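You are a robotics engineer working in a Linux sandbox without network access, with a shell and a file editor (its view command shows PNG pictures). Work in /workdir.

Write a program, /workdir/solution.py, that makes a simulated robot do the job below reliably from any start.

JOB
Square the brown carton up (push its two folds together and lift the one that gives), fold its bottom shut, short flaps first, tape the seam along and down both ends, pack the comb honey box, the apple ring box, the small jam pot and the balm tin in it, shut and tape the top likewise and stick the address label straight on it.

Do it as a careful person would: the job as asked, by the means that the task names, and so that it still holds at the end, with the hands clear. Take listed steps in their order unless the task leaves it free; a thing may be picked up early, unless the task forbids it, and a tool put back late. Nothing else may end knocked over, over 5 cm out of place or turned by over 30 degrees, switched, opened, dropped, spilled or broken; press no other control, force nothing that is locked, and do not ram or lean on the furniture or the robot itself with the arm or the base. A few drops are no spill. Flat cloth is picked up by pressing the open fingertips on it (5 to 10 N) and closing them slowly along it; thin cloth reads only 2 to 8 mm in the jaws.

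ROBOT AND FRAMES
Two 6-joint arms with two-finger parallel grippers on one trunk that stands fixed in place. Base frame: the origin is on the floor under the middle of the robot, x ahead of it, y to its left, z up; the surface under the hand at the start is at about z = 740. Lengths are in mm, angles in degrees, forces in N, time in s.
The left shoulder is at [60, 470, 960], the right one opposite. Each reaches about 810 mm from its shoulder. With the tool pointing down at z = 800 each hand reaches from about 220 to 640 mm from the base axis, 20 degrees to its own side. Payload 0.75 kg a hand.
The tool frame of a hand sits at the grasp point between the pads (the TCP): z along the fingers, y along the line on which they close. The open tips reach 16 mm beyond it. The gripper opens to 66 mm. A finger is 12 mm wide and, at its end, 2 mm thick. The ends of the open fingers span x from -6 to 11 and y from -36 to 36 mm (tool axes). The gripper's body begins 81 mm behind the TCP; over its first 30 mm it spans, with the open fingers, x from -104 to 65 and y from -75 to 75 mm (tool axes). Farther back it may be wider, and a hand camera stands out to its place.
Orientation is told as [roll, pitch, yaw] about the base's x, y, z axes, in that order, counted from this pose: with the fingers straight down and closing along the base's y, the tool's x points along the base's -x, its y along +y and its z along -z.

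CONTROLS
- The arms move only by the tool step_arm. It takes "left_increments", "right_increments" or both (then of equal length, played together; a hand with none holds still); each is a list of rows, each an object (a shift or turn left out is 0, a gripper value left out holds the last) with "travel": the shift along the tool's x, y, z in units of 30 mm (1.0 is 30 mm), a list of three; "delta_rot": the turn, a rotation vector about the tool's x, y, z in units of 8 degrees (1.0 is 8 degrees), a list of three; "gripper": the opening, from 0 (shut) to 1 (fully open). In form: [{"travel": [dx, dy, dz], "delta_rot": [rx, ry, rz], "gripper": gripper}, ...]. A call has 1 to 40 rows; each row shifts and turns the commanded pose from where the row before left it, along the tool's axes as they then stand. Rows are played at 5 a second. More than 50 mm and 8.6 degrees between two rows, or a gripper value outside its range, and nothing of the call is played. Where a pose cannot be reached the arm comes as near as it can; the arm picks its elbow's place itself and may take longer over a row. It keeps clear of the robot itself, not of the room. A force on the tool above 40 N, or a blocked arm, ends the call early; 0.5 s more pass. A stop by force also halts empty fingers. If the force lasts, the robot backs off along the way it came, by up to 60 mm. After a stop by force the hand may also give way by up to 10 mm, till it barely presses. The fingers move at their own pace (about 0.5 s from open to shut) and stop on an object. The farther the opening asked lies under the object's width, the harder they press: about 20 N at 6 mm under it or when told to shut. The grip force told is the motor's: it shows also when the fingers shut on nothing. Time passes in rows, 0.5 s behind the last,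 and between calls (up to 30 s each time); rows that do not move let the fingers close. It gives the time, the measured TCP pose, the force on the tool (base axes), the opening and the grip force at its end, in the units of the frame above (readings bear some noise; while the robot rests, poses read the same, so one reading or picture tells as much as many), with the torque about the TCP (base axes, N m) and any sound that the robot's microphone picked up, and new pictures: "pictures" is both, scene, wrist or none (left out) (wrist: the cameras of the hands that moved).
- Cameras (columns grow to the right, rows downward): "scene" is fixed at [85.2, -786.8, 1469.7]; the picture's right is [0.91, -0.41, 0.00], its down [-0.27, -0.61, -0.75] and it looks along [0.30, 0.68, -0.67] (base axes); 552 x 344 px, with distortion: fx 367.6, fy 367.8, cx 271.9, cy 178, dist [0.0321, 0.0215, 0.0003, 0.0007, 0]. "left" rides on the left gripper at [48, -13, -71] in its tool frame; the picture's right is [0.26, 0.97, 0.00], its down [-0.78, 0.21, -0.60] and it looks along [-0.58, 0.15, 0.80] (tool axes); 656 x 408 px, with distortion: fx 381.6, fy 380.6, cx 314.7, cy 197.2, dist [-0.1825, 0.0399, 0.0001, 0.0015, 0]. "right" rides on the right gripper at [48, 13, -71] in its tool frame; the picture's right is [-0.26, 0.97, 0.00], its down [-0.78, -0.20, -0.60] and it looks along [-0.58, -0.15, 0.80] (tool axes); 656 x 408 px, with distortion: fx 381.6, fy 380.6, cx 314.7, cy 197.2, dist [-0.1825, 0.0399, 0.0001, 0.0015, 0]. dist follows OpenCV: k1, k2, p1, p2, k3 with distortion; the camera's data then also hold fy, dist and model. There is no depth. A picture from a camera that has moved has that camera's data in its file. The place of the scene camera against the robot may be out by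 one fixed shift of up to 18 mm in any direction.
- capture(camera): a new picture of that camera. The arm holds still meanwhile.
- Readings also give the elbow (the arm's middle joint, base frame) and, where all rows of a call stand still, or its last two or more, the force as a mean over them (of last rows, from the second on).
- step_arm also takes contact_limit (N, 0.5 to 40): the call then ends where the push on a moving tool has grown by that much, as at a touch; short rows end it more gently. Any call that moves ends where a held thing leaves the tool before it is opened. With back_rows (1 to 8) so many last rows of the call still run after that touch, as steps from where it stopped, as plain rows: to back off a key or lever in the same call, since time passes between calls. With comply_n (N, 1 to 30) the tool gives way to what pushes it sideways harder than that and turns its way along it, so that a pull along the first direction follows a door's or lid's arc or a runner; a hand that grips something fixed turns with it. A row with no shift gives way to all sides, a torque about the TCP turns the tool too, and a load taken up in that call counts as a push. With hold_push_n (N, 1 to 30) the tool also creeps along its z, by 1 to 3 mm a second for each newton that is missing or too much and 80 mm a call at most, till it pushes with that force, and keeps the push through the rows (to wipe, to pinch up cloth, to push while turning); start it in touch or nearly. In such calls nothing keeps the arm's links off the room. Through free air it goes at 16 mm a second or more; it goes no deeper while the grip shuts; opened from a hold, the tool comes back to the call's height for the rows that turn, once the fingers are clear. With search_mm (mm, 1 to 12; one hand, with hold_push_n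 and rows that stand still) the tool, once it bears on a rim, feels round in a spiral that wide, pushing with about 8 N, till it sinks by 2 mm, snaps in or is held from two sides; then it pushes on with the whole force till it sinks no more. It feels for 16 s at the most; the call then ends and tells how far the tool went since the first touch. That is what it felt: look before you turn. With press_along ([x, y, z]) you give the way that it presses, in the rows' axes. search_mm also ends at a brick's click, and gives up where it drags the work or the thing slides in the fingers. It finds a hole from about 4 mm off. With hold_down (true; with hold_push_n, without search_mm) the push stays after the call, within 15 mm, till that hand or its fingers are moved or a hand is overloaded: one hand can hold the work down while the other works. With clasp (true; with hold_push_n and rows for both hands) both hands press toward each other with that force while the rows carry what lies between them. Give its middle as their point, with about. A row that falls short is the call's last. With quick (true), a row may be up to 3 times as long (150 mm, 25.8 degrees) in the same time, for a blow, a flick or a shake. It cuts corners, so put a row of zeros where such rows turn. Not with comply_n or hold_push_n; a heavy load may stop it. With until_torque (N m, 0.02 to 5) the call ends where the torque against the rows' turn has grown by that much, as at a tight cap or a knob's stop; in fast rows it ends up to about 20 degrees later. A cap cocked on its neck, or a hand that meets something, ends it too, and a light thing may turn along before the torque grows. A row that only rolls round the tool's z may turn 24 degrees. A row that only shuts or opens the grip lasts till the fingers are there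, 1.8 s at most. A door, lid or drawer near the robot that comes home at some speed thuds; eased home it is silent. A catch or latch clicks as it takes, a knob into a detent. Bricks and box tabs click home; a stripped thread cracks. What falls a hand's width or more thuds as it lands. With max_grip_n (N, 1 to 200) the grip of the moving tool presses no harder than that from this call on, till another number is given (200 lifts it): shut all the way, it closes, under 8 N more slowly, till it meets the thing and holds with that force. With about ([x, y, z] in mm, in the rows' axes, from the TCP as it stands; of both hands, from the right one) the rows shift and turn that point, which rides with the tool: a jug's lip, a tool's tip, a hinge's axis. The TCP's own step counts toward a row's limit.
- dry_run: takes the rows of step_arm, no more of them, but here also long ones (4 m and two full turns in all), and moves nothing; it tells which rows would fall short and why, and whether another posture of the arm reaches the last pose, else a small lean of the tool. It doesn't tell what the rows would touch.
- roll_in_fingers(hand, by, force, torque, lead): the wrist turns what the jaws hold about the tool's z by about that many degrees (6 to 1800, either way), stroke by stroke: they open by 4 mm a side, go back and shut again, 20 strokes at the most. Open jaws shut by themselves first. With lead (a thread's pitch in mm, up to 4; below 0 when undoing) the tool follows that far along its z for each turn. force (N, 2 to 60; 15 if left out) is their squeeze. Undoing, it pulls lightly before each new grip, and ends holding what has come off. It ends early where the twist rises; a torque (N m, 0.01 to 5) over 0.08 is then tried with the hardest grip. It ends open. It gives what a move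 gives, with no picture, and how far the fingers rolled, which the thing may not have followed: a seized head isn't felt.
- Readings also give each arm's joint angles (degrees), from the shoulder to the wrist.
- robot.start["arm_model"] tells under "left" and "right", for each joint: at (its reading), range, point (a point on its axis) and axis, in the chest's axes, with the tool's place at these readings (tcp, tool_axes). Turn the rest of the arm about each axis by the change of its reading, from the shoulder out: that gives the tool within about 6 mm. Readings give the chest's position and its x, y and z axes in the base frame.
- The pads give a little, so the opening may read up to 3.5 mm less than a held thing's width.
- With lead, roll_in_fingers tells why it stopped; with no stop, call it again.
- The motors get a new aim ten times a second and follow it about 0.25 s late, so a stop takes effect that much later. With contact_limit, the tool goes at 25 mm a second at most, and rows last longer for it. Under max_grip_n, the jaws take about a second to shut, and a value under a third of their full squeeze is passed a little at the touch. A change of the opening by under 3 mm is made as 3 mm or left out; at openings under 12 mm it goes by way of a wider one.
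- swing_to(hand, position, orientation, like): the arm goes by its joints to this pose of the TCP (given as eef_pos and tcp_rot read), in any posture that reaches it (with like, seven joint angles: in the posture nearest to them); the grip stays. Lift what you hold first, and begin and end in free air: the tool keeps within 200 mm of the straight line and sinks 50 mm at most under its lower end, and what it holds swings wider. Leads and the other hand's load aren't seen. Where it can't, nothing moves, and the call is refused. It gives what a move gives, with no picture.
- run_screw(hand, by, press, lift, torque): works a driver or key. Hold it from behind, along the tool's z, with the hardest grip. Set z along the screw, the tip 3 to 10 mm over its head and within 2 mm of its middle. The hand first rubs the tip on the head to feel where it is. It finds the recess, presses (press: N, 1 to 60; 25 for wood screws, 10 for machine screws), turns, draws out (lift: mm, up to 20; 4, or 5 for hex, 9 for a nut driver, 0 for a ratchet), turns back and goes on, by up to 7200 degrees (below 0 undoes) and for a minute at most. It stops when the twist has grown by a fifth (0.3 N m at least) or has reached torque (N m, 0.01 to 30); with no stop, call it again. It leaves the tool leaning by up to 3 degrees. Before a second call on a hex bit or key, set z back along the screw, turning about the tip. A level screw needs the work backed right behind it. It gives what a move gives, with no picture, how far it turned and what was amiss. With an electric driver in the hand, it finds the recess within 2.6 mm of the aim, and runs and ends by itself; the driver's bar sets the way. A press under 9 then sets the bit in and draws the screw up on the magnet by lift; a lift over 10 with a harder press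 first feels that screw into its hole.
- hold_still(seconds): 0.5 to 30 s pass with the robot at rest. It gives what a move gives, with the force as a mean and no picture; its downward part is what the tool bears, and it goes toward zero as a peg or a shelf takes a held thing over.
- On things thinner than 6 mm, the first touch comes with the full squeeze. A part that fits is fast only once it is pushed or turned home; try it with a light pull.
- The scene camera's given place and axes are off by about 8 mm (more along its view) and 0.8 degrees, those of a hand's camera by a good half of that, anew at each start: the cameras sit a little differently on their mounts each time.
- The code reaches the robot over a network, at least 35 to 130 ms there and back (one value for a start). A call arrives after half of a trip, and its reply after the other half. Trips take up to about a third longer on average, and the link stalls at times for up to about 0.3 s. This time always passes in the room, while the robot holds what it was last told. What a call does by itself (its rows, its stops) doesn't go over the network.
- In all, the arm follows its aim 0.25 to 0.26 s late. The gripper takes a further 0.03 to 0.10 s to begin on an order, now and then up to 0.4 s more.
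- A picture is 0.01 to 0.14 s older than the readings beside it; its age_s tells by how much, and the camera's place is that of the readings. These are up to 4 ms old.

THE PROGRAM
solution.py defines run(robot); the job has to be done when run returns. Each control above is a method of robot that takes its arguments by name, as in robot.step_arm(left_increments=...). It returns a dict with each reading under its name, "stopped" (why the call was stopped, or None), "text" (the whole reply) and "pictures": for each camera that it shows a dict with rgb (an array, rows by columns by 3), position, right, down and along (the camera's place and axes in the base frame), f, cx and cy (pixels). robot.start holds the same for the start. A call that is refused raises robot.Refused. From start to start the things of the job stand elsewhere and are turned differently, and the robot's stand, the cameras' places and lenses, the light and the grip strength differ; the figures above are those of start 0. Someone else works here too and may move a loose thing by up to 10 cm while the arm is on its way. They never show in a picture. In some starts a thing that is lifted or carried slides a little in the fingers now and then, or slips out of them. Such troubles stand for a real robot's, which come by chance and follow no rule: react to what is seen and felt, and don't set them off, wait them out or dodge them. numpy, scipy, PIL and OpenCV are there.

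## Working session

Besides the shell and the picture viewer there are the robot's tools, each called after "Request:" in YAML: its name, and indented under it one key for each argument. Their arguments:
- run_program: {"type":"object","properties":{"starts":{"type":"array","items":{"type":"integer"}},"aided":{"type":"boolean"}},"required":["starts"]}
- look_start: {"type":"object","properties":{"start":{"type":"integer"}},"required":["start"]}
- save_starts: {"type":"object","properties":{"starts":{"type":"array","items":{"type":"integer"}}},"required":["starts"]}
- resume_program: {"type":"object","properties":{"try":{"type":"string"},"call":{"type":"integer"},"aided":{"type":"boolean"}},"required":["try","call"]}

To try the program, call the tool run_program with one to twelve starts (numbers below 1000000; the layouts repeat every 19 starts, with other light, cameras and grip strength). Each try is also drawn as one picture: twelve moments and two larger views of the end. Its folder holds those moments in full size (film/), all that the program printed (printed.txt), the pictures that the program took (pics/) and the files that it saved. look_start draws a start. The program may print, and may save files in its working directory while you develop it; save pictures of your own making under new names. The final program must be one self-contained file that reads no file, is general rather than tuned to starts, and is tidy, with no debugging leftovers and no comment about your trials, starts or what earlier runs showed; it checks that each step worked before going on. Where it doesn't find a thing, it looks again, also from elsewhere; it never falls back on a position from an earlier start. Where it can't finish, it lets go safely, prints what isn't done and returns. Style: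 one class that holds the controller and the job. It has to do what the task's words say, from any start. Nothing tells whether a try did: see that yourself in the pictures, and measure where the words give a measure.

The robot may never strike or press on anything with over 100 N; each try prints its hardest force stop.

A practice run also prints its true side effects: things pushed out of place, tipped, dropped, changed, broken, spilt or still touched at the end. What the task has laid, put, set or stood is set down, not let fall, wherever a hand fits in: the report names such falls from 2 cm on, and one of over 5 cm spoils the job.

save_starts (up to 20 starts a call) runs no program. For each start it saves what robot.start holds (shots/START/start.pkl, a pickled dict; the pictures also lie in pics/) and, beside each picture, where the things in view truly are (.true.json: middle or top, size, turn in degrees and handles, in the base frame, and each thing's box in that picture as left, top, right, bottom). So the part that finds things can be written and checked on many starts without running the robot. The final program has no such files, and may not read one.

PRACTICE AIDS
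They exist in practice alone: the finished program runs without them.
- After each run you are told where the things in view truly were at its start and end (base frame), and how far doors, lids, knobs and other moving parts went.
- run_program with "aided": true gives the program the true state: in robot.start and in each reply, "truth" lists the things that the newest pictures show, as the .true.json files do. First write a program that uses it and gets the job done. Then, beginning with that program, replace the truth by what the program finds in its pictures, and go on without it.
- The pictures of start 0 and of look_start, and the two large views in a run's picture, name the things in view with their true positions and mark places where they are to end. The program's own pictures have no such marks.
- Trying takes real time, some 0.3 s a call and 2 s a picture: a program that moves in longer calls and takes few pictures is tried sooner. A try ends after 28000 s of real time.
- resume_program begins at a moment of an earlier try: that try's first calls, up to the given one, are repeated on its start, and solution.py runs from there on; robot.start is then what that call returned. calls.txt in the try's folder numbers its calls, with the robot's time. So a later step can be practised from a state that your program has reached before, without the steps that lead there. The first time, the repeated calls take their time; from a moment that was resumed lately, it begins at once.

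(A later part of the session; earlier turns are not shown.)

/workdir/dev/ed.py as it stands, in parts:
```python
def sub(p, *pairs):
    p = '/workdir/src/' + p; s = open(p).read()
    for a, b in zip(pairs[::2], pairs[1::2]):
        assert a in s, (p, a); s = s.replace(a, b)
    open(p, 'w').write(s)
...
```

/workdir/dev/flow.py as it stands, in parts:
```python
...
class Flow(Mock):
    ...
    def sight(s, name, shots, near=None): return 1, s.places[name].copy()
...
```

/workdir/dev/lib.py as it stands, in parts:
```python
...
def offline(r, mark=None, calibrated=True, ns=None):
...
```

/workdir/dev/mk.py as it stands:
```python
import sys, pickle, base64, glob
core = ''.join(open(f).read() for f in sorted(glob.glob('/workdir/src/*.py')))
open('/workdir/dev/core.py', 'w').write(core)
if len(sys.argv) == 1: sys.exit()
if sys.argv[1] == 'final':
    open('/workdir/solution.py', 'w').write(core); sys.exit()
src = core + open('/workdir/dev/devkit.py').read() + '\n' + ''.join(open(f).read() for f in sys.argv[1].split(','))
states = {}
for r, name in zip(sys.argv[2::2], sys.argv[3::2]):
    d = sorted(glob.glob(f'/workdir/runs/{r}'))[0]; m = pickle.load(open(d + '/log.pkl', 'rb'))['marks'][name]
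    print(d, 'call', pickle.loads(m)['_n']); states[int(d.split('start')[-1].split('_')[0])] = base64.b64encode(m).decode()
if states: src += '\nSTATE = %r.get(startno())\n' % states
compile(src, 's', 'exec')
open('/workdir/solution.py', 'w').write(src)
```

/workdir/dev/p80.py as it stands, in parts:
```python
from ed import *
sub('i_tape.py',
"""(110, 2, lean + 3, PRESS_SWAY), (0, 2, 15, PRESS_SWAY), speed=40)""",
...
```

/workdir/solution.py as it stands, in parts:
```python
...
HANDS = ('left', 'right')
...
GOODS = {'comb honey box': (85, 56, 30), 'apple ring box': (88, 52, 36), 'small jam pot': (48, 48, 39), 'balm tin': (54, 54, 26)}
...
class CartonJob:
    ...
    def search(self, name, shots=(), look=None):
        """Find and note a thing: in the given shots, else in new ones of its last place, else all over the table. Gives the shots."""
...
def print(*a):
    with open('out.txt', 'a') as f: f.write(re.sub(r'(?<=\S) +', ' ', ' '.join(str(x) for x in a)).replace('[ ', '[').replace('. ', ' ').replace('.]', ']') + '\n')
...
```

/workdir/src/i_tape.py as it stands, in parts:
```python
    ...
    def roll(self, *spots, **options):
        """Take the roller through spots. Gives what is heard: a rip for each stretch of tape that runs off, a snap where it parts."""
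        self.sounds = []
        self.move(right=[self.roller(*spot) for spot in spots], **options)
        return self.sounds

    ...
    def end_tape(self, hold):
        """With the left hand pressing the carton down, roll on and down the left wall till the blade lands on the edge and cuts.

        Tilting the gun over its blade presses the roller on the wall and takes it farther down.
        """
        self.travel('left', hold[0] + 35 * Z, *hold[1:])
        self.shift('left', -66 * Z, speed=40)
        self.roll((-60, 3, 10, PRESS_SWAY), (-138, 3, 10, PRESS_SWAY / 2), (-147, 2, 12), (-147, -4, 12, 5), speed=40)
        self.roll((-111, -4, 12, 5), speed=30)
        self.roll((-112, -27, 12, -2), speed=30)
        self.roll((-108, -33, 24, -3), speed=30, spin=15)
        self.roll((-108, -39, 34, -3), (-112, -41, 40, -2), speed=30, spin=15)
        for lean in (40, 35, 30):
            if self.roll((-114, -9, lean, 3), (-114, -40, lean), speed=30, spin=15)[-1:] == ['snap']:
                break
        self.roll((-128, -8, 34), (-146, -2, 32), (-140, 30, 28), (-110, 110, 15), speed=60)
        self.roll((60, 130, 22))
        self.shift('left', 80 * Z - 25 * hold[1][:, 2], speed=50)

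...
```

```bash
cd /workdir/dev; python3 - <<'EOF'
from ed import *
sub('i_tape.py', """        self.roll((-111, -4, 12, 5), speed=30)
        self.roll((-112, -27, 12, -2), speed=30)
        self.roll((-108, -33, 24, -3), speed=30, spin=15)
""", """        for spot in ((-111, -4, 12, 5), (-112, -27, 12, -2), (-108, -33, 24, -3)):
            self.roll(spot, speed=30, spin=15)
""")
EOF
python3 mk.py; cat > t96.py <<'EOF'
from lib import *
for r in ('080_start133', '059_start35', '065_start45'):
    s, shots, D = offline(r, ns=range(3, 15)); s.things = {}; s.places = {}; s.load = {h: [] for h in HANDS}; looked = []
    s.view_from_above = lambda spot, heading=180: (looked.append((np.round(spot), heading)), shots[5:9])[1]; s.look = lambda *a: []
    for n in ('leaflet', 'label feeder', 'tape gun', *GOODS): s.search(n, shots); print(r, n, s.places[n], f'{s.sight(n, shots, s.places[n])[0]:.2f}', looked)
del s.places['balm tin'], s.things['balm tin']
try: s.search('balm tin', shots[-1:])
except RuntimeError as e: print(e)
print(looked[:4], s.places.get('balm tin'))
EOF
python3 t96.py; python3 flow.py 0 9; python3 mk.py final; python3 -c "import ast;ast.parse(open('/workdir/solution.py').read())"; tail -5 ../solution.py; awk 'length > 160' ../solution.py | wc -l
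```

```text
080_start133 leaflet [ 640. -294.    1.] 0.88 []
080_start133 label feeder [506.  55.   1.] 0.94 []
080_start133 tape gun [ 401. -623.   10.] 0.93 []
080_start133 comb honey box [298.   0.  83.] 0.83 []
080_start133 apple ring box [446. 193. 154.] 0.91 []
080_start133 small jam pot [256. 133.  89.] 0.78 []
080_start133 balm tin [340. 173.  13.] 0.88 []
059_start35 leaflet [ 555. -253.   -2.] 0.82 []
059_start35 label feeder [526. 155.   1.] 0.93 []
059_start35 tape gun [ 485. -606.   13.] 0.92 []
059_start35 comb honey box [235.  53.  93.] 0.66 []
059_start35 apple ring box [361.  53. 122.] 0.82 []
059_start35 small jam pot [254. 253. 105.] 0.82 []
059_start35 balm tin [239. 157. 147.] 0.55 []
065_start45 leaflet [ 670. -181.  -15.] 0.85 []
065_start45 label feeder [663. 145. -31.] 0.93 []
065_start45 tape gun [ 527. -511.    1.] 0.88 []
065_start45 comb honey box [342.  99.  60.] 0.86 []
065_start45 apple ring box [473. 121.  76.] 0.88 []
065_start45 small jam pot [418. 275.   4.] 0.83 []
065_start45 balm tin [600. 284.  94.] 0.94 []
the balm tin is nowhere to be seen
[(array([731.,  -3.,  81.]), 180), (array([731.,  -3.,  81.]), 90), (array([731.,  -3.,  81.]), -90), (array([350, 300]), 180)] None
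0: nudge end_tape=1 [shut_and_tape_top: apart=-5@end_tape] lay_label=-0 25s
9: nudge lay_label=-0 23s
        self.let_go()


def run(robot):
    CartonJob(robot).run()
0
```

```bash
cp -r /workdir/src /workdir/src_081; cp /workdir/solution.py /workdir/src_081/solution.txt
```

```text
(no output)
```

Request:
run_program:
  starts: [145,146,147,148,149,150,151,152,153,154,155,156]

```text
start 145: the program ran to its end; ended at 757 s after 270 calls; force stops 8, the hardest at 41 N; side effects: none; picture: runs/081_start145/film.png
truly, at the start (base frame, mm): brown carton middle [303.0, -156.0, 742.0], turned -94.0 degrees; comb honey box middle [311.0, 61.0, 755.0], turned -167.0 degrees; brown carton inside top [259.0, -153.0, 828.0], turned -94.0 degrees; apple ring box middle [408.0, 187.0, 758.0], turned 83.0 degrees; small jam pot middle [246.0, 231.0, 759.0], turned -7.0 degrees; balm tin middle [557.0, 188.0, 753.0], turned 94.0 degrees; address label middle [563.0, 55.0, 815.0], turned -92.0 degrees; brown carton left top flap middle [396.0, -128.0, 749.0], turned to 0.0 degrees (shut 90.0, open 0.0); brown carton front top flap middle [397.0, -163.0, 742.0], turned to 0.0 degrees (shut 90.0, open 0.0); brown carton left wall middle [306.0, -121.0, 749.0], turned to 2.0 degrees (shut 90.0, open 0.0); brown carton back top flap middle [385.0, -333.0, 752.0], turned to 0.0 degrees (shut 90.0, open 0.0); brown carton back wall middle [291.0, -326.0, 752.0], turned to 178.0 degrees (shut 90.0, open 0.0); brown carton left bottom flap middle [216.0, -115.0, 749.0], turned to 0.0 degrees (shut 90.0, open 0.0); brown carton back bottom flap middle [198.0, -319.0, 752.0], turned to 0.0 degrees (shut 90.0, open 0.0); leaflet middle [688.0,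 -284.0, 873.0], turned -105.0 degrees; red tape gun middle [360.0, -529.0, 769.0], turned 10.0 degrees
truly, at the end (base frame, mm): brown carton middle [464.0, -188.0, 876.0], turned -94.0 degrees; comb honey box middle [311.0, 61.0, 755.0], turned -167.0 degrees; brown carton inside top [550.0, -194.0, 921.0], turned -94.0 degrees; apple ring box middle [408.0, 187.0, 758.0], turned 83.0 degrees; small jam pot middle [246.0, 231.0, 759.0], turned -7.0 degrees; balm tin middle [557.0, 188.0, 753.0], turned 94.0 degrees; address label middle [563.0, 55.0, 815.0], turned -92.0 degrees; brown carton right bottom flap middle [545.0, -273.0, 923.0], turned to 89.9 degrees (shut 90.0, open 0.0); brown carton front bottom flap middle [507.0, -191.0, 927.0], turned to 90.1 degrees (shut 90.0, open 0.0); brown carton right wall middle [542.0, -316.0, 876.0], turned to 89.9 degrees (shut 90.0, open 0.0); brown carton back bottom flap middle [594.0, -197.0, 927.0], turned to 90.1 degrees (shut 90.0, open 0.0); brown carton left bottom flap middle [555.0, -116.0, 923.0], turned to 89.8 degrees (shut 90.0, open 0.0); brown carton right top flap middle [542.0, -316.0, 787.0], turned to 0.2 degrees (shut 90.0, open 0.0); brown carton front top flap middle [464.0, -188.0, 783.0], turned to 0.6 degrees (shut 90.0, open 0.0); brown carton back wall middle [637.0, -200.0, 876.0], turned to 90.1 degrees (shut 90.0, open 0.0); brown carton left wall middle [558.0, -73.0, 876.0], turned to 89.9 degrees (shut 90.0, open 0.0)
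truly, parts that move: brown carton left top flap turns from 90 (shut) to 0 (open) degrees: 0 at the start, 0 to 0 on the way, -0 at the end; brown carton front top flap turns from 90 (shut) to 0 (open) degrees: 0 at the start, -9 to 4.1 on the way, 0.6 at the end; brown carton left wall turns from 90 (shut) to 0 (open) degrees: 2 at the start, 2 to 131.5 on the way, 89.9 at the end; brown carton back top flap turns from 90 (shut) to 0 (open) degrees: 0 at the start, 0 to 1.8 on the way, 1.3 at the end; brown carton back wall turns from 90 (shut) to 0 (open) degrees: 178 at the start, 48.5 to 178 on the way, 90.1 at the end; brown carton left bottom flap turns from 90 (shut) to 0 (open) degrees: 0 at the start, 0 to 92.3 on the way, 89.8 at the end; brown carton back bottom flap turns from 90 (shut) to 0 (open) degrees: 0 at the start, -2.2 to 90.3 on the way, 90.1 at the end; brown carton front bottom flap turns from 90 (shut) to 0 (open) degrees: 0 at the start, 0 to 90.3 on the way, 90.1 at the end
Stopped: set upright keeps failing. Not done: turn carton over, pack goods, shut and tape top, put gun back, label carton

start 146: the program ran to its end; ended at 1253 s after 450 calls; force stops 0; side effects: none; picture: runs/081_start146/film.png
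truly, at the start (base frame, mm): brown carton middle [358.0, -45.0, 742.0], turned -90.0 degrees; comb honey box middle [356.0, 192.0, 755.0], turned -37.0 degrees; brown carton inside top [313.0, -45.0, 828.0], turned -90.0 degrees; apple ring box middle [335.0, 368.0, 758.0], turned -105.0 degrees; small jam pot middle [264.0, 253.0, 759.0], turned -6.0 degrees; balm tin middle [489.0, 321.0, 753.0], turned -103.0 degrees; address label middle [503.0, 200.0, 815.0], turned -90.0 degrees; label feeder middle [529.0, 200.0, 777.0], turned -90.0 degrees; brown carton left bottom flap middle [268.0, -10.0, 749.0], turned to 0.0 degrees (shut 90.0, open 0.0); brown carton front bottom flap middle [264.0, -45.0, 742.0], turned to 0.0 degrees (shut 90.0, open 0.0); brown carton left wall middle [358.0, -10.0, 749.0], turned to 2.0 degrees (shut 90.0, open 0.0); brown carton back bottom flap middle [264.0, -215.0, 752.0], turned to 0.0 degrees (shut 90.0, open 0.0); brown carton back wall middle [358.0, -215.0, 752.0], turned to 178.0 degrees (shut 90.0, open 0.0); brown carton left top flap middle [448.0, -10.0, 749.0], turned to 0.0 degrees (shut 90.0, open 0.0); brown carton front top flap middle [452.0, -45.0, 742.0], turned to 0.0 degrees (shut 90.0, open 0.0); brown carton right bottom flap middle [268.0, -250.0, 745.0], turned to -0.0 degrees (shut 90.0, open 0.0)
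truly, at the end (base frame, mm): brown carton middle [459.0, -154.0, 792.0], turned -66.0 degrees; address label middle [421.0, -173.0, 845.0], turned -156.0 degrees; brown carton right top flap middle [411.0, -264.0, 839.0], turned to 89.9 degrees (shut 90.0, open 0.0); brown carton back top flap middle [343.0, -212.0, 843.0], turned to 90.2 degrees (shut 90.0, open 0.0); brown carton front top flap middle [420.0, -171.0, 843.0], turned to 90.2 degrees (shut 90.0, open 0.0); brown carton right wall middle [430.0, -303.0, 792.0], turned to 87.7 degrees (shut 90.0, open 0.0); brown carton back wall middle [303.0, -229.0, 792.0], turned to 92.3 degrees (shut 90.0, open 0.0); brown carton left top flap middle [351.0, -119.0, 839.0], turned to 89.9 degrees (shut 90.0, open 0.0); red tape gun middle [390.0, -474.0, 769.0], turned 10.0 degrees; label feeder middle [529.0, 200.0, 777.0], turned -90.0 degrees; brown carton left wall middle [332.0, -80.0, 792.0], turned to 87.7 degrees (shut 90.0, open 0.0)
truly, parts that move: brown carton left bottom flap turns from 90 (shut) to 0 (open) degrees: 0 at the start, 0 to 96.5 on the way, 89.7 at the end; brown carton front bottom flap turns from 90 (shut) to 0 (open) degrees: 0 at the start, -1.5 to 90.3 on the way, 90 at the end; brown carton left wall turns from 90 (shut) to 0 (open) degrees: 2 at the start, 2 to 134.1 on the way, 87.7 at the end; brown carton back bottom flap turns from 90 (shut) to 0 (open) degrees: 0 at the start, -2.2 to 90.3 on the way, 90 at the end; brown carton back wall turns from 90 (shut) to 0 (open) degrees: 178 at the start, 45.9 to 178 on the way, 92.3 at the end; brown carton left top flap turns from 90 (shut) to 0 (open) degrees: 0 at the start, -0.1 to 92.8 on the way, 89.9 at the end; brown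 carton front top flap turns from 90 (shut) to 0 (open) degrees: 0 at the start, -3.1 to 90.3 on the way, 90.2 at the end; brown carton right bottom flap turns from 90 (shut) to 0 (open) degrees: -0 at the start, -0 to 97.4 on the way, 89.7 at the end

start 147: the program ran to its end; ended at 1300 s after 476 calls; force stops 0; side effects: none; picture: runs/081_start147/film.png
truly, at the start (base frame, mm): comb honey box middle [276.0, 1.0, 755.0], turned -122.0 degrees; brown carton inside top [281.0, -242.0, 828.0], turned -62.0 degrees; apple ring box middle [246.0, 182.0, 758.0], turned 151.0 degrees; small jam pot middle [367.0, 118.0, 759.0], turned -156.0 degrees; balm tin middle [451.0, 234.0, 753.0], turned 2.0 degrees; address label middle [490.0, 75.0, 815.0], turned -86.0 degrees; brown carton back wall middle [399.0, -372.0, 752.0], turned to 178.0 degrees (shut 90.0, open 0.0); brown carton back top flap middle [482.0, -328.0, 752.0], turned to 0.0 degrees (shut 90.0, open 0.0); label feeder middle [516.0, 76.0, 777.0], turned -86.0 degrees; brown carton back bottom flap middle [316.0, -415.0, 752.0], turned to 0.0 degrees (shut 90.0, open 0.0); brown carton right bottom flap middle [336.0, -445.0, 745.0], turned to -0.0 degrees (shut 90.0, open 0.0); brown carton front top flap middle [404.0, -178.0, 742.0], turned to 0.0 degrees (shut 90.0, open 0.0); brown carton left wall middle [304.0, -190.0, 749.0], turned to 2.0 degrees (shut 90.0, open 0.0); brown carton left top flap middle [384.0, -149.0, 749.0], turned to 0.0 degrees (shut 90.0, open 0.0); brown carton front bottom flap middle [237.0, -265.0, 742.0], turned to 0.0 degrees (shut 90.0, open 0.0); brown carton left bottom flap middle [225.0, -232.0, 749.0], turned to 0.0 degrees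 (shut 90.0, open 0.0)
truly, at the end (base frame, mm): brown carton middle [452.0, -161.0, 792.0], turned -72.0 degrees; address label middle [412.0, -177.0, 845.0], turned -163.0 degrees; brown carton right top flap middle [393.0, -266.0, 839.0], turned to 89.9 degrees (shut 90.0, open 0.0); brown carton back top flap middle [330.0, -207.0, 843.0], turned to 90.2 degrees (shut 90.0, open 0.0); brown carton front top flap middle [411.0, -174.0, 843.0], turned to 90.2 degrees (shut 90.0, open 0.0); brown carton right wall middle [407.0, -306.0, 792.0], turned to 87.7 degrees (shut 90.0, open 0.0); brown carton back wall middle [289.0, -220.0, 792.0], turned to 92.3 degrees (shut 90.0, open 0.0); brown carton left top flap middle [348.0, -115.0, 839.0], turned to 89.9 degrees (shut 90.0, open 0.0); label feeder middle [516.0, 76.0, 777.0], turned -86.0 degrees; brown carton left wall middle [333.0, -74.0, 792.0], turned to 87.7 degrees (shut 90.0, open 0.0); red tape gun middle [359.0, -592.0, 769.0], turned 13.0 degrees
truly, parts that move: brown carton back wall turns from 90 (shut) to 0 (open) degrees: 178 at the start, 48.1 to 178 on the way, 92.3 at the end; brown carton back top flap turns from 90 (shut) to 0 (open) degrees: 0 at the start, -0.5 to 90.3 on the way, 90.2 at the end; brown carton back bottom flap turns from 90 (shut) to 0 (open) degrees: 0 at the start, -3.8 to 90.3 on the way, 90 at the end; brown carton right bottom flap turns from 90 (shut) to 0 (open) degrees: -0 at the start, -0 to 95.4 on the way, 89.7 at the end; brown carton front top flap turns from 90 (shut) to 0 (open) degrees: 0 at the start, -3.8 to 90.3 on the way, 90.2 at the end; brown carton left wall turns from 90 (shut) to 0 (open) degrees: 2 at the start, 2 to 131.9 on the way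, 87.7 at the end; brown carton left top flap turns from 90 (shut) to 0 (open) degrees: 0 at the start, 0 to 93.6 on the way, 89.9 at the end; brown carton front bottom flap turns from 90 (shut) to 0 (open) degrees: 0 at the start, -1.5 to 90.3 on the way, 90 at the end

start 148: the program ran to its end; ended at 1206 s after 434 calls; force stops 0; side effects: none; picture: runs/081_start148/film.png
truly, at the start (base frame, mm): brown carton middle [408.0, -195.0, 742.0], turned -90.0 degrees; comb honey box middle [303.0, 20.0, 755.0], turned -87.0 degrees; brown carton inside top [363.0, -195.0, 828.0], turned -90.0 degrees; apple ring box middle [431.0, -2.0, 758.0], turned 57.0 degrees; small jam pot middle [301.0, 192.0, 759.0], turned -91.0 degrees; balm tin middle [433.0, 98.0, 753.0], turned 64.0 degrees; address label middle [553.0, 50.0, 815.0], turned -90.0 degrees; brown carton back wall middle [408.0, -365.0, 752.0], turned to 178.0 degrees (shut 90.0, open 0.0); brown carton back top flap middle [502.0, -365.0, 752.0], turned to 0.0 degrees (shut 90.0, open 0.0); brown carton right wall middle [408.0, -400.0, 745.0], turned to 2.0 degrees (shut 90.0, open 0.0); brown carton back bottom flap middle [314.0, -365.0, 752.0], turned to 0.0 degrees (shut 90.0, open 0.0); brown carton right top flap middle [498.0, -400.0, 745.0], turned to -0.0 degrees (shut 90.0, open 0.0); brown carton right bottom flap middle [318.0, -400.0, 745.0], turned to -0.0 degrees (shut 90.0, open 0.0); brown carton front top flap middle [502.0, -195.0, 742.0], turned to 0.0 degrees (shut 90.0, open 0.0); brown carton left wall middle [408.0, -160.0, 749.0], turned to 2.0 degrees (shut 90.0, open 0.0); brown carton front bottom flap middle [314.0, -195.0, 742.0], turned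 to 0.0 degrees (shut 90.0, open 0.0)
truly, at the end (base frame, mm): brown carton middle [455.0, -173.0, 792.0], turned -68.0 degrees; address label middle [418.0, -183.0, 845.0], turned -159.0 degrees; brown carton right top flap middle [404.0, -279.0, 839.0], turned to 89.9 degrees (shut 90.0, open 0.0); brown carton back top flap middle [334.0, -223.0, 843.0], turned to 90.2 degrees (shut 90.0, open 0.0); brown carton front top flap middle [415.0, -190.0, 843.0], turned to 90.2 degrees (shut 90.0, open 0.0); brown carton right wall middle [420.0, -319.0, 792.0], turned to 89.7 degrees (shut 90.0, open 0.0); brown carton back wall middle [294.0, -239.0, 792.0], turned to 90.3 degrees (shut 90.0, open 0.0); brown carton left top flap middle [345.0, -133.0, 839.0], turned to 89.9 degrees (shut 90.0, open 0.0); brown carton left wall middle [328.0, -93.0, 792.0], turned to 89.7 degrees (shut 90.0, open 0.0); label feeder middle [579.0, 50.0, 777.0], turned -90.0 degrees
truly, parts that move: brown carton back wall turns from 90 (shut) to 0 (open) degrees: 178 at the start, 45 to 178 on the way, 90.3 at the end; brown carton back top flap turns from 90 (shut) to 0 (open) degrees: 0 at the start, -3.4 to 90.3 on the way, 90.2 at the end; brown carton right wall turns from 90 (shut) to 0 (open) degrees: 2 at the start, 2 to 133.2 on the way, 89.7 at the end; brown carton back bottom flap turns from 90 (shut) to 0 (open) degrees: 0 at the start, -2.2 to 90.3 on the way, 90 at the end; brown carton right top flap turns from 90 (shut) to 0 (open) degrees: -0 at the start, -0 to 95.6 on the way, 89.9 at the end; brown carton right bottom flap turns from 90 (shut) to 0 (open) degrees: -0 at the start, -0 to 97.3 on the way, 89.7 at the end; brown carton front top flap turns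 from 90 (shut) to 0 (open) degrees: 0 at the start, -2.4 to 90.3 on the way, 90.2 at the end; brown carton left wall turns from 90 (shut) to 0 (open) degrees: 2 at the start, 2 to 135 on the way, 89.7 at the end

start 149: the program ran to its end; ended at 1555 s after 544 calls; force stops 0; side effects: none; picture: runs/081_start149/film.png
truly, at the start (base frame, mm): brown carton middle [313.0, -171.0, 742.0], turned -65.0 degrees; comb honey box middle [233.0, 55.0, 755.0], turned -85.0 degrees; brown carton inside top [272.0, -190.0, 828.0], turned -65.0 degrees; apple ring box middle [361.0, 55.0, 758.0], turned -58.0 degrees; small jam pot middle [253.0, 255.0, 759.0], turned -74.0 degrees; balm tin middle [235.0, 157.0, 753.0], turned 151.0 degrees; address label middle [525.0, 159.0, 815.0], turned -89.0 degrees; brown carton left wall middle [298.0, -139.0, 749.0], turned to 2.0 degrees (shut 90.0, open 0.0); brown carton left top flap middle [379.0, -101.0, 749.0], turned to 0.0 degrees (shut 90.0, open 0.0); brown carton left bottom flap middle [216.0, -177.0, 749.0], turned to 0.0 degrees (shut 90.0, open 0.0); brown carton front top flap middle [398.0, -131.0, 742.0], turned to 0.0 degrees (shut 90.0, open 0.0); brown carton front bottom flap middle [228.0, -211.0, 742.0], turned to 0.0 degrees (shut 90.0, open 0.0); label feeder middle [551.0, 160.0, 777.0], turned -89.0 degrees; brown carton back wall middle [385.0, -324.0, 752.0], turned to 178.0 degrees (shut 90.0, open 0.0); brown carton back top flap middle [470.0, -284.0, 752.0], turned to 0.0 degrees (shut 90.0, open 0.0); brown carton back bottom flap middle [300.0, -364.0, 752.0], turned to 0.0 degrees (shut 90.0, open 0.0)
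truly, at the end (base frame, mm): brown carton middle [457.0, -151.0, 792.0], turned -61.0 degrees; address label middle [350.0, 197.0, 740.0], turned 122.0 degrees; brown carton right top flap middle [419.0, -262.0, 839.0], turned to 89.9 degrees (shut 90.0, open 0.0); brown carton back top flap middle [343.0, -215.0, 843.0], turned to 90.2 degrees (shut 90.0, open 0.0); brown carton front top flap middle [419.0, -172.0, 843.0], turned to 90.2 degrees (shut 90.0, open 0.0); brown carton right wall middle [440.0, -300.0, 792.0], turned to 89.7 degrees (shut 90.0, open 0.0); brown carton back wall middle [305.0, -236.0, 792.0], turned to 90.3 degrees (shut 90.0, open 0.0); brown carton left top flap middle [343.0, -125.0, 839.0], turned to 89.9 degrees (shut 90.0, open 0.0); label feeder middle [551.0, 160.0, 777.0], turned -89.0 degrees; leaflet middle [658.0, -254.0, 873.0], turned -92.0 degrees; brown carton left wall middle [322.0, -87.0, 792.0], turned to 89.7 degrees (shut 90.0, open 0.0)
truly, parts that move: brown carton left wall turns from 90 (shut) to 0 (open) degrees: 2 at the start, 2 to 135 on the way, 89.7 at the end; brown carton left top flap turns from 90 (shut) to 0 (open) degrees: 0 at the start, 0 to 90 on the way, 89.9 at the end; brown carton left bottom flap turns from 90 (shut) to 0 (open) degrees: 0 at the start, 0 to 94.6 on the way, 89.7 at the end; brown carton front top flap turns from 90 (shut) to 0 (open) degrees: 0 at the start, -2.4 to 90.3 on the way, 90.2 at the end; brown carton front bottom flap turns from 90 (shut) to 0 (open) degrees: 0 at the start, -1.5 to 90.3 on the way, 90.1 at the end; brown carton back wall turns from 90 (shut) to 0 (open) degrees: 178 at the start, 45 to 178 on the way, 90.3 at the end; brown carton back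 top flap turns from 90 (shut) to 0 (open) degrees: 0 at the start, -0.9 to 90.3 on the way, 90.2 at the end; brown carton back bottom flap turns from 90 (shut) to 0 (open) degrees: 0 at the start, -4.3 to 90.3 on the way, 90 at the end
The tape may not reach down both ends.
Stopped: there is no room to lay label. Not done: label carton

start 150: the program ran to its end; ended at 1226 s after 426 calls; force stops 0; side effects: none; picture: runs/081_start150/film.png
truly, at the start (base frame, mm): comb honey box middle [268.0, 29.0, 755.0], turned -77.0 degrees; brown carton inside top [277.0, -262.0, 828.0], turned -61.0 degrees; apple ring box middle [372.0, 75.0, 758.0], turned 63.0 degrees; small jam pot middle [285.0, 141.0, 759.0], turned -8.0 degrees; balm tin middle [500.0, 156.0, 753.0], turned -61.0 degrees; address label middle [514.0, 24.0, 815.0], turned -109.0 degrees; brown carton back wall middle [398.0, -390.0, 752.0], turned to 178.0 degrees (shut 90.0, open 0.0); brown carton back top flap middle [480.0, -345.0, 752.0], turned to 0.0 degrees (shut 90.0, open 0.0); brown carton back bottom flap middle [315.0, -435.0, 752.0], turned to 0.0 degrees (shut 90.0, open 0.0); brown carton right bottom flap middle [336.0, -464.0, 745.0], turned to -0.0 degrees (shut 90.0, open 0.0); label feeder middle [539.0, 15.0, 777.0], turned -109.0 degrees; brown carton front top flap middle [399.0, -196.0, 742.0], turned to 0.0 degrees (shut 90.0, open 0.0); brown carton left wall middle [300.0, -210.0, 749.0], turned to 2.0 degrees (shut 90.0, open 0.0); brown carton left top flap middle [379.0, -167.0, 749.0], turned to 0.0 degrees (shut 90.0, open 0.0); brown carton front bottom flap middle [234.0, -286.0, 742.0], turned to 0.0 degrees (shut 90.0, open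 0.0); leaflet middle [704.0, -297.0, 873.0], turned -92.0 degrees
truly, at the end (base frame, mm): brown carton middle [454.0, -154.0, 792.0], turned -65.0 degrees; address label middle [416.0, -173.0, 845.0], turned -156.0 degrees; brown carton right top flap middle [409.0, -264.0, 839.0], turned to 89.9 degrees (shut 90.0, open 0.0); brown carton back top flap middle [337.0, -212.0, 843.0], turned to 90.2 degrees (shut 90.0, open 0.0); brown carton front top flap middle [415.0, -173.0, 843.0], turned to 90.2 degrees (shut 90.0, open 0.0); brown carton right wall middle [428.0, -303.0, 792.0], turned to 88.9 degrees (shut 90.0, open 0.0); brown carton back wall middle [298.0, -231.0, 792.0], turned to 91.1 degrees (shut 90.0, open 0.0); brown carton left top flap middle [343.0, -121.0, 839.0], turned to 89.9 degrees (shut 90.0, open 0.0); brown carton left wall middle [324.0, -82.0, 792.0], turned to 88.9 degrees (shut 90.0, open 0.0); label feeder middle [539.0, 15.0, 777.0], turned -109.0 degrees; leaflet middle [704.0, -297.0, 873.0], turned -92.0 degrees
truly, parts that move: brown carton back wall turns from 90 (shut) to 0 (open) degrees: 178 at the start, 47.8 to 178 on the way, 91.1 at the end; brown carton back top flap turns from 90 (shut) to 0 (open) degrees: 0 at the start, -0.7 to 90.3 on the way, 90.2 at the end; brown carton back bottom flap turns from 90 (shut) to 0 (open) degrees: 0 at the start, -2.2 to 90.3 on the way, 90 at the end; brown carton right bottom flap turns from 90 (shut) to 0 (open) degrees: -0 at the start, -0 to 96 on the way, 89.7 at the end; brown carton front top flap turns from 90 (shut) to 0 (open) degrees: 0 at the start, -3.9 to 90.3 on the way, 90.2 at the end; brown carton left wall turns from 90 (shut) to 0 (open) degrees: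 2 at the start, 2 to 132.3 on the way, 88.9 at the end; brown carton left top flap turns from 90 (shut) to 0 (open) degrees: 0 at the start, 0 to 93.6 on the way, 89.9 at the end; brown carton front bottom flap turns from 90 (shut) to 0 (open) degrees: 0 at the start, -1.5 to 90.3 on the way, 90.1 at the end

start 151: the program ran to its end; ended at 1154 s after 406 calls; force stops 0; side effects: none; picture: runs/081_start151/film.png
truly, at the start (base frame, mm): brown carton middle [358.0, -195.0, 742.0], turned -90.0 degrees; comb honey box middle [299.0, 5.0, 755.0], turned -4.0 degrees; brown carton inside top [313.0, -195.0, 828.0], turned -90.0 degrees; apple ring box middle [407.0, 37.0, 758.0], turned -71.0 degrees; small jam pot middle [415.0, 214.0, 759.0], turned 76.0 degrees; balm tin middle [308.0, 152.0, 753.0], turned 162.0 degrees; address label middle [503.0, 50.0, 815.0], turned -90.0 degrees; brown carton left wall middle [358.0, -160.0, 749.0], turned to 2.0 degrees (shut 90.0, open 0.0); brown carton left top flap middle [448.0, -160.0, 749.0], turned to 0.0 degrees (shut 90.0, open 0.0); brown carton front top flap middle [452.0, -195.0, 742.0], turned to 0.0 degrees (shut 90.0, open 0.0); brown carton left bottom flap middle [268.0, -160.0, 749.0], turned to 0.0 degrees (shut 90.0, open 0.0); brown carton front bottom flap middle [264.0, -195.0, 742.0], turned to 0.0 degrees (shut 90.0, open 0.0); brown carton back wall middle [358.0, -365.0, 752.0], turned to 178.0 degrees (shut 90.0, open 0.0); brown carton back top flap middle [452.0, -365.0, 752.0], turned to 0.0 degrees (shut 90.0, open 0.0); brown carton back bottom flap middle [264.0, -365.0, 752.0], turned to 0.0 degrees (shut 90.0, open 0.0); brown carton right wall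 middle [358.0, -400.0, 745.0], turned to 2.0 degrees (shut 90.0, open 0.0)
truly, at the end (base frame, mm): brown carton middle [456.0, -168.0, 792.0], turned -69.0 degrees; address label middle [419.0, -182.0, 845.0], turned -159.0 degrees; brown carton right top flap middle [403.0, -276.0, 839.0], turned to 89.9 degrees (shut 90.0, open 0.0); brown carton back top flap middle [337.0, -220.0, 843.0], turned to 90.2 degrees (shut 90.0, open 0.0); brown carton front top flap middle [416.0, -183.0, 843.0], turned to 90.2 degrees (shut 90.0, open 0.0); brown carton right wall middle [420.0, -316.0, 792.0], turned to 87.7 degrees (shut 90.0, open 0.0); brown carton back wall middle [296.0, -236.0, 792.0], turned to 92.3 degrees (shut 90.0, open 0.0); brown carton left top flap middle [349.0, -128.0, 839.0], turned to 89.9 degrees (shut 90.0, open 0.0); label feeder middle [529.0, 50.0, 777.0], turned -90.0 degrees; brown carton left wall middle [332.0, -88.0, 792.0], turned to 87.7 degrees (shut 90.0, open 0.0)
truly, parts that move: brown carton left wall turns from 90 (shut) to 0 (open) degrees: 2 at the start, 2 to 135 on the way, 87.7 at the end; brown carton left top flap turns from 90 (shut) to 0 (open) degrees: 0 at the start, -0.1 to 91.9 on the way, 89.9 at the end; brown carton front top flap turns from 90 (shut) to 0 (open) degrees: 0 at the start, -3.3 to 90.3 on the way, 90.2 at the end; brown carton left bottom flap turns from 90 (shut) to 0 (open) degrees: 0 at the start, 0 to 93.6 on the way, 89.7 at the end; brown carton front bottom flap turns from 90 (shut) to 0 (open) degrees: 0 at the start, -1 to 90.3 on the way, 90 at the end; brown carton back wall turns from 90 (shut) to 0 (open) degrees: 178 at the start, 45 to 178 on the way, 92.3 at the end;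 brown carton back top flap turns from 90 (shut) to 0 (open) degrees: 0 at the start, -1.5 to 90.3 on the way, 90.2 at the end; brown carton back bottom flap turns from 90 (shut) to 0 (open) degrees: 0 at the start, -2.3 to 90.3 on the way, 90 at the end

start 152: the program ran to its end; ended at 1171 s after 418 calls; force stops 0; side effects: none; picture: runs/081_start152/film.png
truly, at the start (base frame, mm): brown carton middle [358.0, -195.0, 742.0], turned -90.0 degrees; comb honey box middle [294.0, -3.0, 755.0], turned -97.0 degrees; brown carton inside top [313.0, -195.0, 828.0], turned -90.0 degrees; apple ring box middle [444.0, 189.0, 758.0], turned 153.0 degrees; small jam pot middle [253.0, 130.0, 759.0], turned -90.0 degrees; balm tin middle [337.0, 169.0, 753.0], turned -168.0 degrees; address label middle [503.0, 50.0, 815.0], turned -90.0 degrees; brown carton back wall middle [358.0, -365.0, 752.0], turned to 178.0 degrees (shut 90.0, open 0.0); brown carton back top flap middle [452.0, -365.0, 752.0], turned to 0.0 degrees (shut 90.0, open 0.0); brown carton front top flap middle [452.0, -195.0, 742.0], turned to 0.0 degrees (shut 90.0, open 0.0); brown carton left wall middle [358.0, -160.0, 749.0], turned to 2.0 degrees (shut 90.0, open 0.0); brown carton right wall middle [358.0, -400.0, 745.0], turned to 2.0 degrees (shut 90.0, open 0.0); brown carton left top flap middle [448.0, -160.0, 749.0], turned to 0.0 degrees (shut 90.0, open 0.0); brown carton right top flap middle [448.0, -400.0, 745.0], turned to -0.0 degrees (shut 90.0, open 0.0); brown carton back bottom flap middle [264.0, -365.0, 752.0], turned to 0.0 degrees (shut 90.0, open 0.0); brown carton front bottom flap middle [264.0, -195.0, 742.0], turned to 0.0 degrees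 (shut 90.0, open 0.0)
truly, at the end (base frame, mm): brown carton middle [444.0, -170.0, 792.0], turned -68.0 degrees; address label middle [406.0, -185.0, 845.0], turned -159.0 degrees; brown carton right top flap middle [392.0, -275.0, 839.0], turned to 89.9 degrees (shut 90.0, open 0.0); brown carton back top flap middle [323.0, -218.0, 843.0], turned to 90.2 degrees (shut 90.0, open 0.0); brown carton front top flap middle [404.0, -186.0, 843.0], turned to 90.2 degrees (shut 90.0, open 0.0); brown carton right wall middle [408.0, -315.0, 792.0], turned to 89.8 degrees (shut 90.0, open 0.0); brown carton back wall middle [282.0, -234.0, 792.0], turned to 90.2 degrees (shut 90.0, open 0.0); brown carton left top flap middle [334.0, -129.0, 839.0], turned to 89.9 degrees (shut 90.0, open 0.0); label feeder middle [529.0, 50.0, 777.0], turned -90.0 degrees; brown carton left wall middle [318.0, -89.0, 792.0], turned to 89.8 degrees (shut 90.0, open 0.0)
truly, parts that move: brown carton back wall turns from 90 (shut) to 0 (open) degrees: 178 at the start, 45.1 to 178 on the way, 90.2 at the end; brown carton back top flap turns from 90 (shut) to 0 (open) degrees: 0 at the start, -0.2 to 90.3 on the way, 90.2 at the end; brown carton front top flap turns from 90 (shut) to 0 (open) degrees: 0 at the start, -3.5 to 90.3 on the way, 90.2 at the end; brown carton left wall turns from 90 (shut) to 0 (open) degrees: 2 at the start, 2 to 134.9 on the way, 89.8 at the end; brown carton right wall turns from 90 (shut) to 0 (open) degrees: 2 at the start, 2 to 128.5 on the way, 89.8 at the end; brown carton left top flap turns from 90 (shut) to 0 (open) degrees: 0 at the start, 0 to 92.5 on the way, 89.9 at the end; brown carton right top flap turns from 90 (shut) to 0 (open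) degrees: -0 at the start, -0 to 94.5 on the way, 89.9 at the end; brown carton back bottom flap turns from 90 (shut) to 0 (open) degrees: 0 at the start, -2.5 to 90.3 on the way, 90 at the end

start 153: the program ran to its end; ended at 1234 s after 432 calls; force stops 0; side effects: none; picture: runs/081_start153/film.png
truly, at the start (base frame, mm): brown carton middle [384.0, -203.0, 742.0], turned -56.0 degrees; comb honey box middle [293.0, 64.0, 755.0], turned -79.0 degrees; brown carton inside top [347.0, -228.0, 828.0], turned -56.0 degrees; apple ring box middle [407.0, 52.0, 758.0], turned -104.0 degrees; small jam pot middle [423.0, 242.0, 759.0], turned 70.0 degrees; balm tin middle [315.0, 192.0, 753.0], turned 165.0 degrees; address label middle [541.0, 137.0, 815.0], turned -61.0 degrees; brown carton left wall middle [364.0, -174.0, 749.0], turned to 2.0 degrees (shut 90.0, open 0.0); label feeder middle [564.0, 150.0, 777.0], turned -61.0 degrees; brown carton left bottom flap middle [289.0, -225.0, 749.0], turned to 0.0 degrees (shut 90.0, open 0.0); brown carton front bottom flap middle [306.0, -256.0, 742.0], turned to 0.0 degrees (shut 90.0, open 0.0); brown carton left top flap middle [438.0, -124.0, 749.0], turned to 0.0 degrees (shut 90.0, open 0.0); brown carton front top flap middle [461.0, -151.0, 742.0], turned to 0.0 degrees (shut 90.0, open 0.0); brown carton back wall middle [479.0, -344.0, 752.0], turned to 178.0 degrees (shut 90.0, open 0.0); brown carton back bottom flap middle [401.0, -397.0, 752.0], turned to 0.0 degrees (shut 90.0, open 0.0); brown carton back top flap middle [557.0, -291.0, 752.0], turned to 0.0 degrees (shut 90.0, open 0.0)
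truly, at the end (base frame, mm): brown carton middle [446.0, -174.0, 792.0], turned -71.0 degrees; address label middle [405.0, -187.0, 845.0], turned -163.0 degrees; brown carton right top flap middle [389.0, -277.0, 839.0], turned to 89.8 degrees (shut 90.0, open 0.0); brown carton back top flap middle [323.0, -216.0, 843.0], turned to 90.1 degrees (shut 90.0, open 0.0); brown carton front top flap middle [405.0, -187.0, 843.0], turned to 89.8 degrees (shut 90.0, open 0.0); brown carton right wall middle [403.0, -317.0, 792.0], turned to 89.6 degrees (shut 90.0, open 0.0); brown carton back wall middle [282.0, -230.0, 792.0], turned to 90.4 degrees (shut 90.0, open 0.0); brown carton left top flap middle [339.0, -127.0, 839.0], turned to 89.8 degrees (shut 90.0, open 0.0); label feeder middle [564.0, 150.0, 777.0], turned -61.0 degrees; brown carton left wall middle [325.0, -87.0, 792.0], turned to 89.6 degrees (shut 90.0, open 0.0); red tape gun middle [490.0, -575.0, 769.0], turned 8.0 degrees
truly, parts that move: brown carton left wall turns from 90 (shut) to 0 (open) degrees: 2 at the start, 2 to 133.1 on the way, 89.6 at the end; brown carton left bottom flap turns from 90 (shut) to 0 (open) degrees: 0 at the start, 0 to 95 on the way, 89.7 at the end; brown carton front bottom flap turns from 90 (shut) to 0 (open) degrees: 0 at the start, 0 to 90.3 on the way, 90.1 at the end; brown carton left top flap turns from 90 (shut) to 0 (open) degrees: 0 at the start, 0 to 94.9 on the way, 89.8 at the end; brown carton front top flap turns from 90 (shut) to 0 (open) degrees: 0 at the start, -4.4 to 90.3 on the way, 89.8 at the end; brown carton back wall turns from 90 (shut) to 0 (open) degrees: 178 at the start, 46.9 to 178 on the way, 90.4 at the end; brown carton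 back bottom flap turns from 90 (shut) to 0 (open) degrees: 0 at the start, -4.2 to 90.3 on the way, 90 at the end; brown carton back top flap turns from 90 (shut) to 0 (open) degrees: 0 at the start, -0.3 to 90.3 on the way, 90.1 at the end

start 154: the program ran to its end; ended at 777 s after 279 calls; force stops 8, the hardest at 44 N; side effects: none; picture: runs/081_start154/film.png
truly, at the start (base frame, mm): brown carton middle [347.0, -190.0, 742.0], turned -105.0 degrees; comb honey box middle [372.0, 44.0, 755.0], turned -25.0 degrees; brown carton inside top [304.0, -179.0, 828.0], turned -105.0 degrees; apple ring box middle [443.0, 258.0, 758.0], turned 139.0 degrees; small jam pot middle [284.0, 171.0, 759.0], turned -126.0 degrees; balm tin middle [526.0, -35.0, 753.0], turned -96.0 degrees; address label middle [503.0, 100.0, 815.0], turned -90.0 degrees; brown carton left wall middle [356.0, -157.0, 749.0], turned to 2.0 degrees (shut 90.0, open 0.0); brown carton left top flap middle [443.0, -179.0, 749.0], turned to 0.0 degrees (shut 90.0, open 0.0); brown carton front top flap middle [438.0, -214.0, 742.0], turned to 0.0 degrees (shut 90.0, open 0.0); brown carton left bottom flap middle [269.0, -134.0, 749.0], turned to 0.0 degrees (shut 90.0, open 0.0); brown carton front bottom flap middle [256.0, -167.0, 742.0], turned to 0.0 degrees (shut 90.0, open 0.0); brown carton back wall middle [304.0, -355.0, 752.0], turned to 178.0 degrees (shut 90.0, open 0.0); brown carton back top flap middle [395.0, -379.0, 752.0], turned to 0.0 degrees (shut 90.0, open 0.0); label feeder middle [529.0, 100.0, 777.0], turned -90.0 degrees; brown carton back bottom flap middle [214.0, -331.0, 752.0], turned to 0.0 degrees (shut 90.0, open 0.0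)
truly, at the end (base frame, mm): brown carton middle [458.0, -203.0, 876.0], turned -84.0 degrees; comb honey box middle [372.0, 44.0, 755.0], turned -25.0 degrees; brown carton inside top [544.0, -194.0, 921.0], turned -84.0 degrees; apple ring box middle [443.0, 258.0, 758.0], turned 139.0 degrees; small jam pot middle [284.0, 171.0, 759.0], turned -126.0 degrees; balm tin middle [526.0, -35.0, 753.0], turned -96.0 degrees; address label middle [503.0, 100.0, 815.0], turned -90.0 degrees; brown carton front bottom flap middle [501.0, -199.0, 927.0], turned to 90.1 degrees (shut 90.0, open 0.0); brown carton right bottom flap middle [553.0, -273.0, 923.0], turned to 89.9 degrees (shut 90.0, open 0.0); brown carton right wall middle [557.0, -316.0, 876.0], turned to 89.4 degrees (shut 90.0, open 0.0); brown carton back bottom flap middle [588.0, -191.0, 927.0], turned to 90.1 degrees (shut 90.0, open 0.0); brown carton left bottom flap middle [536.0, -117.0, 923.0], turned to 89.9 degrees (shut 90.0, open 0.0); brown carton front top flap middle [459.0, -203.0, 783.0], turned to 1.2 degrees (shut 90.0, open 0.0); brown carton right top flap middle [557.0, -316.0, 787.0], turned to 0.3 degrees (shut 90.0, open 0.0); label feeder middle [529.0, 100.0, 777.0], turned -90.0 degrees; brown carton left wall middle [532.0, -74.0, 876.0], turned to 89.4 degrees (shut 90.0, open 0.0)
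truly, parts that move: brown carton left wall turns from 90 (shut) to 0 (open) degrees: 2 at the start, 2 to 135 on the way, 89.4 at the end; brown carton left top flap turns from 90 (shut) to 0 (open) degrees: 0 at the start, 0 to 0 on the way, -0 at the end; brown carton front top flap turns from 90 (shut) to 0 (open) degrees: 0 at the start, -9.7 to 6.9 on the way, 1.2 at the end; brown carton left bottom flap turns from 90 (shut) to 0 (open) degrees: 0 at the start, 0 to 94.1 on the way, 89.9 at the end; brown carton front bottom flap turns from 90 (shut) to 0 (open) degrees: 0 at the start, 0 to 90.3 on the way, 90.1 at the end; brown carton back wall turns from 90 (shut) to 0 (open) degrees: 178 at the start, 45 to 178 on the way, 90.6 at the end; brown carton back top flap turns from 90 (shut) to 0 (open) degrees: 0 at the start, -1.5 to 1.9 on the way, -0 at the end; brown carton back bottom flap turns from 90 (shut) to 0 (open) degrees: 0 at the start, -3.1 to 90.3 on the way, 90.1 at the end
Stopped: set upright keeps failing. Not done: turn carton over, pack goods, shut and tape top, put gun back, label carton

start 155: the program ran to its end; ended at 1196 s after 425 calls; force stops 0; side effects: none; picture: runs/081_start155/film.png
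truly, at the start (base frame, mm): comb honey box middle [256.0, -34.0, 755.0], turned -109.0 degrees; brown carton inside top [250.0, -262.0, 828.0], turned -94.0 degrees; apple ring box middle [384.0, 16.0, 758.0], turned -4.0 degrees; small jam pot middle [450.0, 108.0, 759.0], turned -10.0 degrees; balm tin middle [256.0, 122.0, 753.0], turned -121.0 degrees; address label middle [530.0, 12.0, 815.0], turned -90.0 degrees; label feeder middle [556.0, 12.0, 777.0], turned -90.0 degrees; brown carton back top flap middle [376.0, -441.0, 752.0], turned to 0.0 degrees (shut 90.0, open 0.0); brown carton back wall middle [282.0, -434.0, 752.0], turned to 178.0 degrees (shut 90.0, open 0.0); brown carton right top flap middle [369.0, -476.0, 745.0], turned to -0.0 degrees (shut 90.0, open 0.0); brown carton front top flap middle [388.0, -272.0, 742.0], turned to 0.0 degrees (shut 90.0, open 0.0); brown carton right wall middle [279.0, -470.0, 745.0], turned to 2.0 degrees (shut 90.0, open 0.0); brown carton left top flap middle [386.0, -236.0, 749.0], turned to 0.0 degrees (shut 90.0, open 0.0); brown carton left wall middle [297.0, -230.0, 749.0], turned to 2.0 degrees (shut 90.0, open 0.0); brown carton back bottom flap middle [188.0, -428.0, 752.0], turned to 0.0 degrees (shut 90.0, open 0.0); brown carton right bottom flap middle [190.0, -463.0, 745.0], turned to -0.0 degrees (shut 90.0, open 0.0)
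truly, at the end (base frame, mm): brown carton middle [451.0, -165.0, 792.0], turned -69.0 degrees; address label middle [411.0, -178.0, 845.0], turned -161.0 degrees; brown carton right top flap middle [398.0, -270.0, 839.0], turned to 89.9 degrees (shut 90.0, open 0.0); brown carton back top flap middle [329.0, -212.0, 843.0], turned to 90.2 degrees (shut 90.0, open 0.0); brown carton front top flap middle [410.0, -181.0, 843.0], turned to 90.2 degrees (shut 90.0, open 0.0); brown carton right wall middle [413.0, -310.0, 792.0], turned to 90.0 degrees (shut 90.0, open 0.0); brown carton back wall middle [289.0, -227.0, 792.0], turned to 90.0 degrees (shut 90.0, open 0.0); brown carton left top flap middle [341.0, -123.0, 839.0], turned to 89.9 degrees (shut 90.0, open 0.0); brown carton left wall middle [326.0, -82.0, 792.0], turned to 90.0 degrees (shut 90.0, open 0.0); leaflet middle [686.0, -302.0, 873.0], turned -96.0 degrees; label feeder middle [556.0, 12.0, 777.0], turned -90.0 degrees
truly, parts that move: brown carton back top flap turns from 90 (shut) to 0 (open) degrees: 0 at the start, 0 to 90.3 on the way, 90.2 at the end; brown carton back wall turns from 90 (shut) to 0 (open) degrees: 178 at the start, 45 to 178 on the way, 90 at the end; brown carton right top flap turns from 90 (shut) to 0 (open) degrees: -0 at the start, -0 to 99.2 on the way, 89.9 at the end; brown carton front top flap turns from 90 (shut) to 0 (open) degrees: 0 at the start, -3.7 to 90.3 on the way, 90.2 at the end; brown carton right wall turns from 90 (shut) to 0 (open) degrees: 2 at the start, 2 to 119 on the way, 90 at the end; brown carton left top flap turns from 90 (shut) to 0 (open) degrees: 0 at the start, 0 to 92.9 on the way, 89.9 at the end; brown carton left wall turns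 from 90 (shut) to 0 (open) degrees: 2 at the start, 2 to 135 on the way, 90 at the end; brown carton back bottom flap turns from 90 (shut) to 0 (open) degrees: 0 at the start, -6 to 90.3 on the way, 90 at the end

start 156: the program ran to its end; ended at 1364 s after 483 calls; force stops 0; side effects: none; picture: runs/081_start156/film.png
truly, at the start (base frame, mm): brown carton middle [353.0, -30.0, 742.0], turned -80.0 degrees; comb honey box middle [284.0, 190.0, 755.0], turned -106.0 degrees; brown carton inside top [309.0, -38.0, 828.0], turned -80.0 degrees; apple ring box middle [388.0, 170.0, 758.0], turned -43.0 degrees; small jam pot middle [535.0, 312.0, 759.0], turned 150.0 degrees; balm tin middle [410.0, 352.0, 753.0], turned -178.0 degrees; address label middle [568.0, 189.0, 815.0], turned -88.0 degrees; brown carton left wall middle [347.0, 4.0, 749.0], turned to 2.0 degrees (shut 90.0, open 0.0); brown carton front bottom flap middle [261.0, -47.0, 742.0], turned to 0.0 degrees (shut 90.0, open 0.0); brown carton left bottom flap middle [259.0, -12.0, 749.0], turned to 0.0 degrees (shut 90.0, open 0.0); brown carton back wall middle [383.0, -198.0, 752.0], turned to 178.0 degrees (shut 90.0, open 0.0); brown carton front top flap middle [446.0, -14.0, 742.0], turned to 0.0 degrees (shut 90.0, open 0.0); brown carton left top flap middle [436.0, 20.0, 749.0], turned to 0.0 degrees (shut 90.0, open 0.0); brown carton back bottom flap middle [291.0, -214.0, 752.0], turned to 0.0 degrees (shut 90.0, open 0.0); brown carton back top flap middle [476.0, -181.0, 752.0], turned to 0.0 degrees (shut 90.0, open 0.0); label feeder middle [594.0, 190.0, 777.0], turned -88.0 degrees
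truly, at the end (base frame, mm): brown carton middle [462.0, -185.0, 792.0], turned -71.0 degrees; address label middle [423.0, -194.0, 845.0], turned -160.0 degrees; brown carton right top flap middle [405.0, -288.0, 839.0], turned to 89.9 degrees (shut 90.0, open 0.0); brown carton back top flap middle [338.0, -228.0, 843.0], turned to 90.1 degrees (shut 90.0, open 0.0); brown carton front top flap middle [421.0, -199.0, 843.0], turned to 90.2 degrees (shut 90.0, open 0.0); brown carton right wall middle [419.0, -329.0, 792.0], turned to 90.0 degrees (shut 90.0, open 0.0); brown carton left top flap middle [353.0, -139.0, 839.0], turned to 89.9 degrees (shut 90.0, open 0.0); brown carton back wall middle [297.0, -242.0, 792.0], turned to 90.0 degrees (shut 90.0, open 0.0); red tape gun middle [425.0, -434.0, 769.0], turned 14.0 degrees; label feeder middle [594.0, 190.0, 777.0], turned -88.0 degrees; brown carton left wall middle [339.0, -98.0, 792.0], turned to 90.0 degrees (shut 90.0, open 0.0)
truly, parts that move: brown carton left wall turns from 90 (shut) to 0 (open) degrees: 2 at the start, 2 to 135 on the way, 90 at the end; brown carton front bottom flap turns from 90 (shut) to 0 (open) degrees: 0 at the start, -1.5 to 90.3 on the way, 90 at the end; brown carton left bottom flap turns from 90 (shut) to 0 (open) degrees: 0 at the start, 0 to 96.8 on the way, 89.7 at the end; brown carton back wall turns from 90 (shut) to 0 (open) degrees: 178 at the start, 45 to 178 on the way, 90 at the end; brown carton front top flap turns from 90 (shut) to 0 (open) degrees: 0 at the start, -4 to 90.3 on the way, 90.2 at the end; brown carton left top flap turns from 90 (shut) to 0 (open) degrees: 0 at the start, -0.1 to 92.3 on the way, 89.9 at the end; brown carton back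 bottom flap turns from 90 (shut) to 0 (open) degrees: 0 at the start, -2.3 to 90.3 on the way, 90 at the end; brown carton back top flap turns from 90 (shut) to 0 (open) degrees: 0 at the start, -0.1 to 90.3 on the way, 90.1 at the end
```

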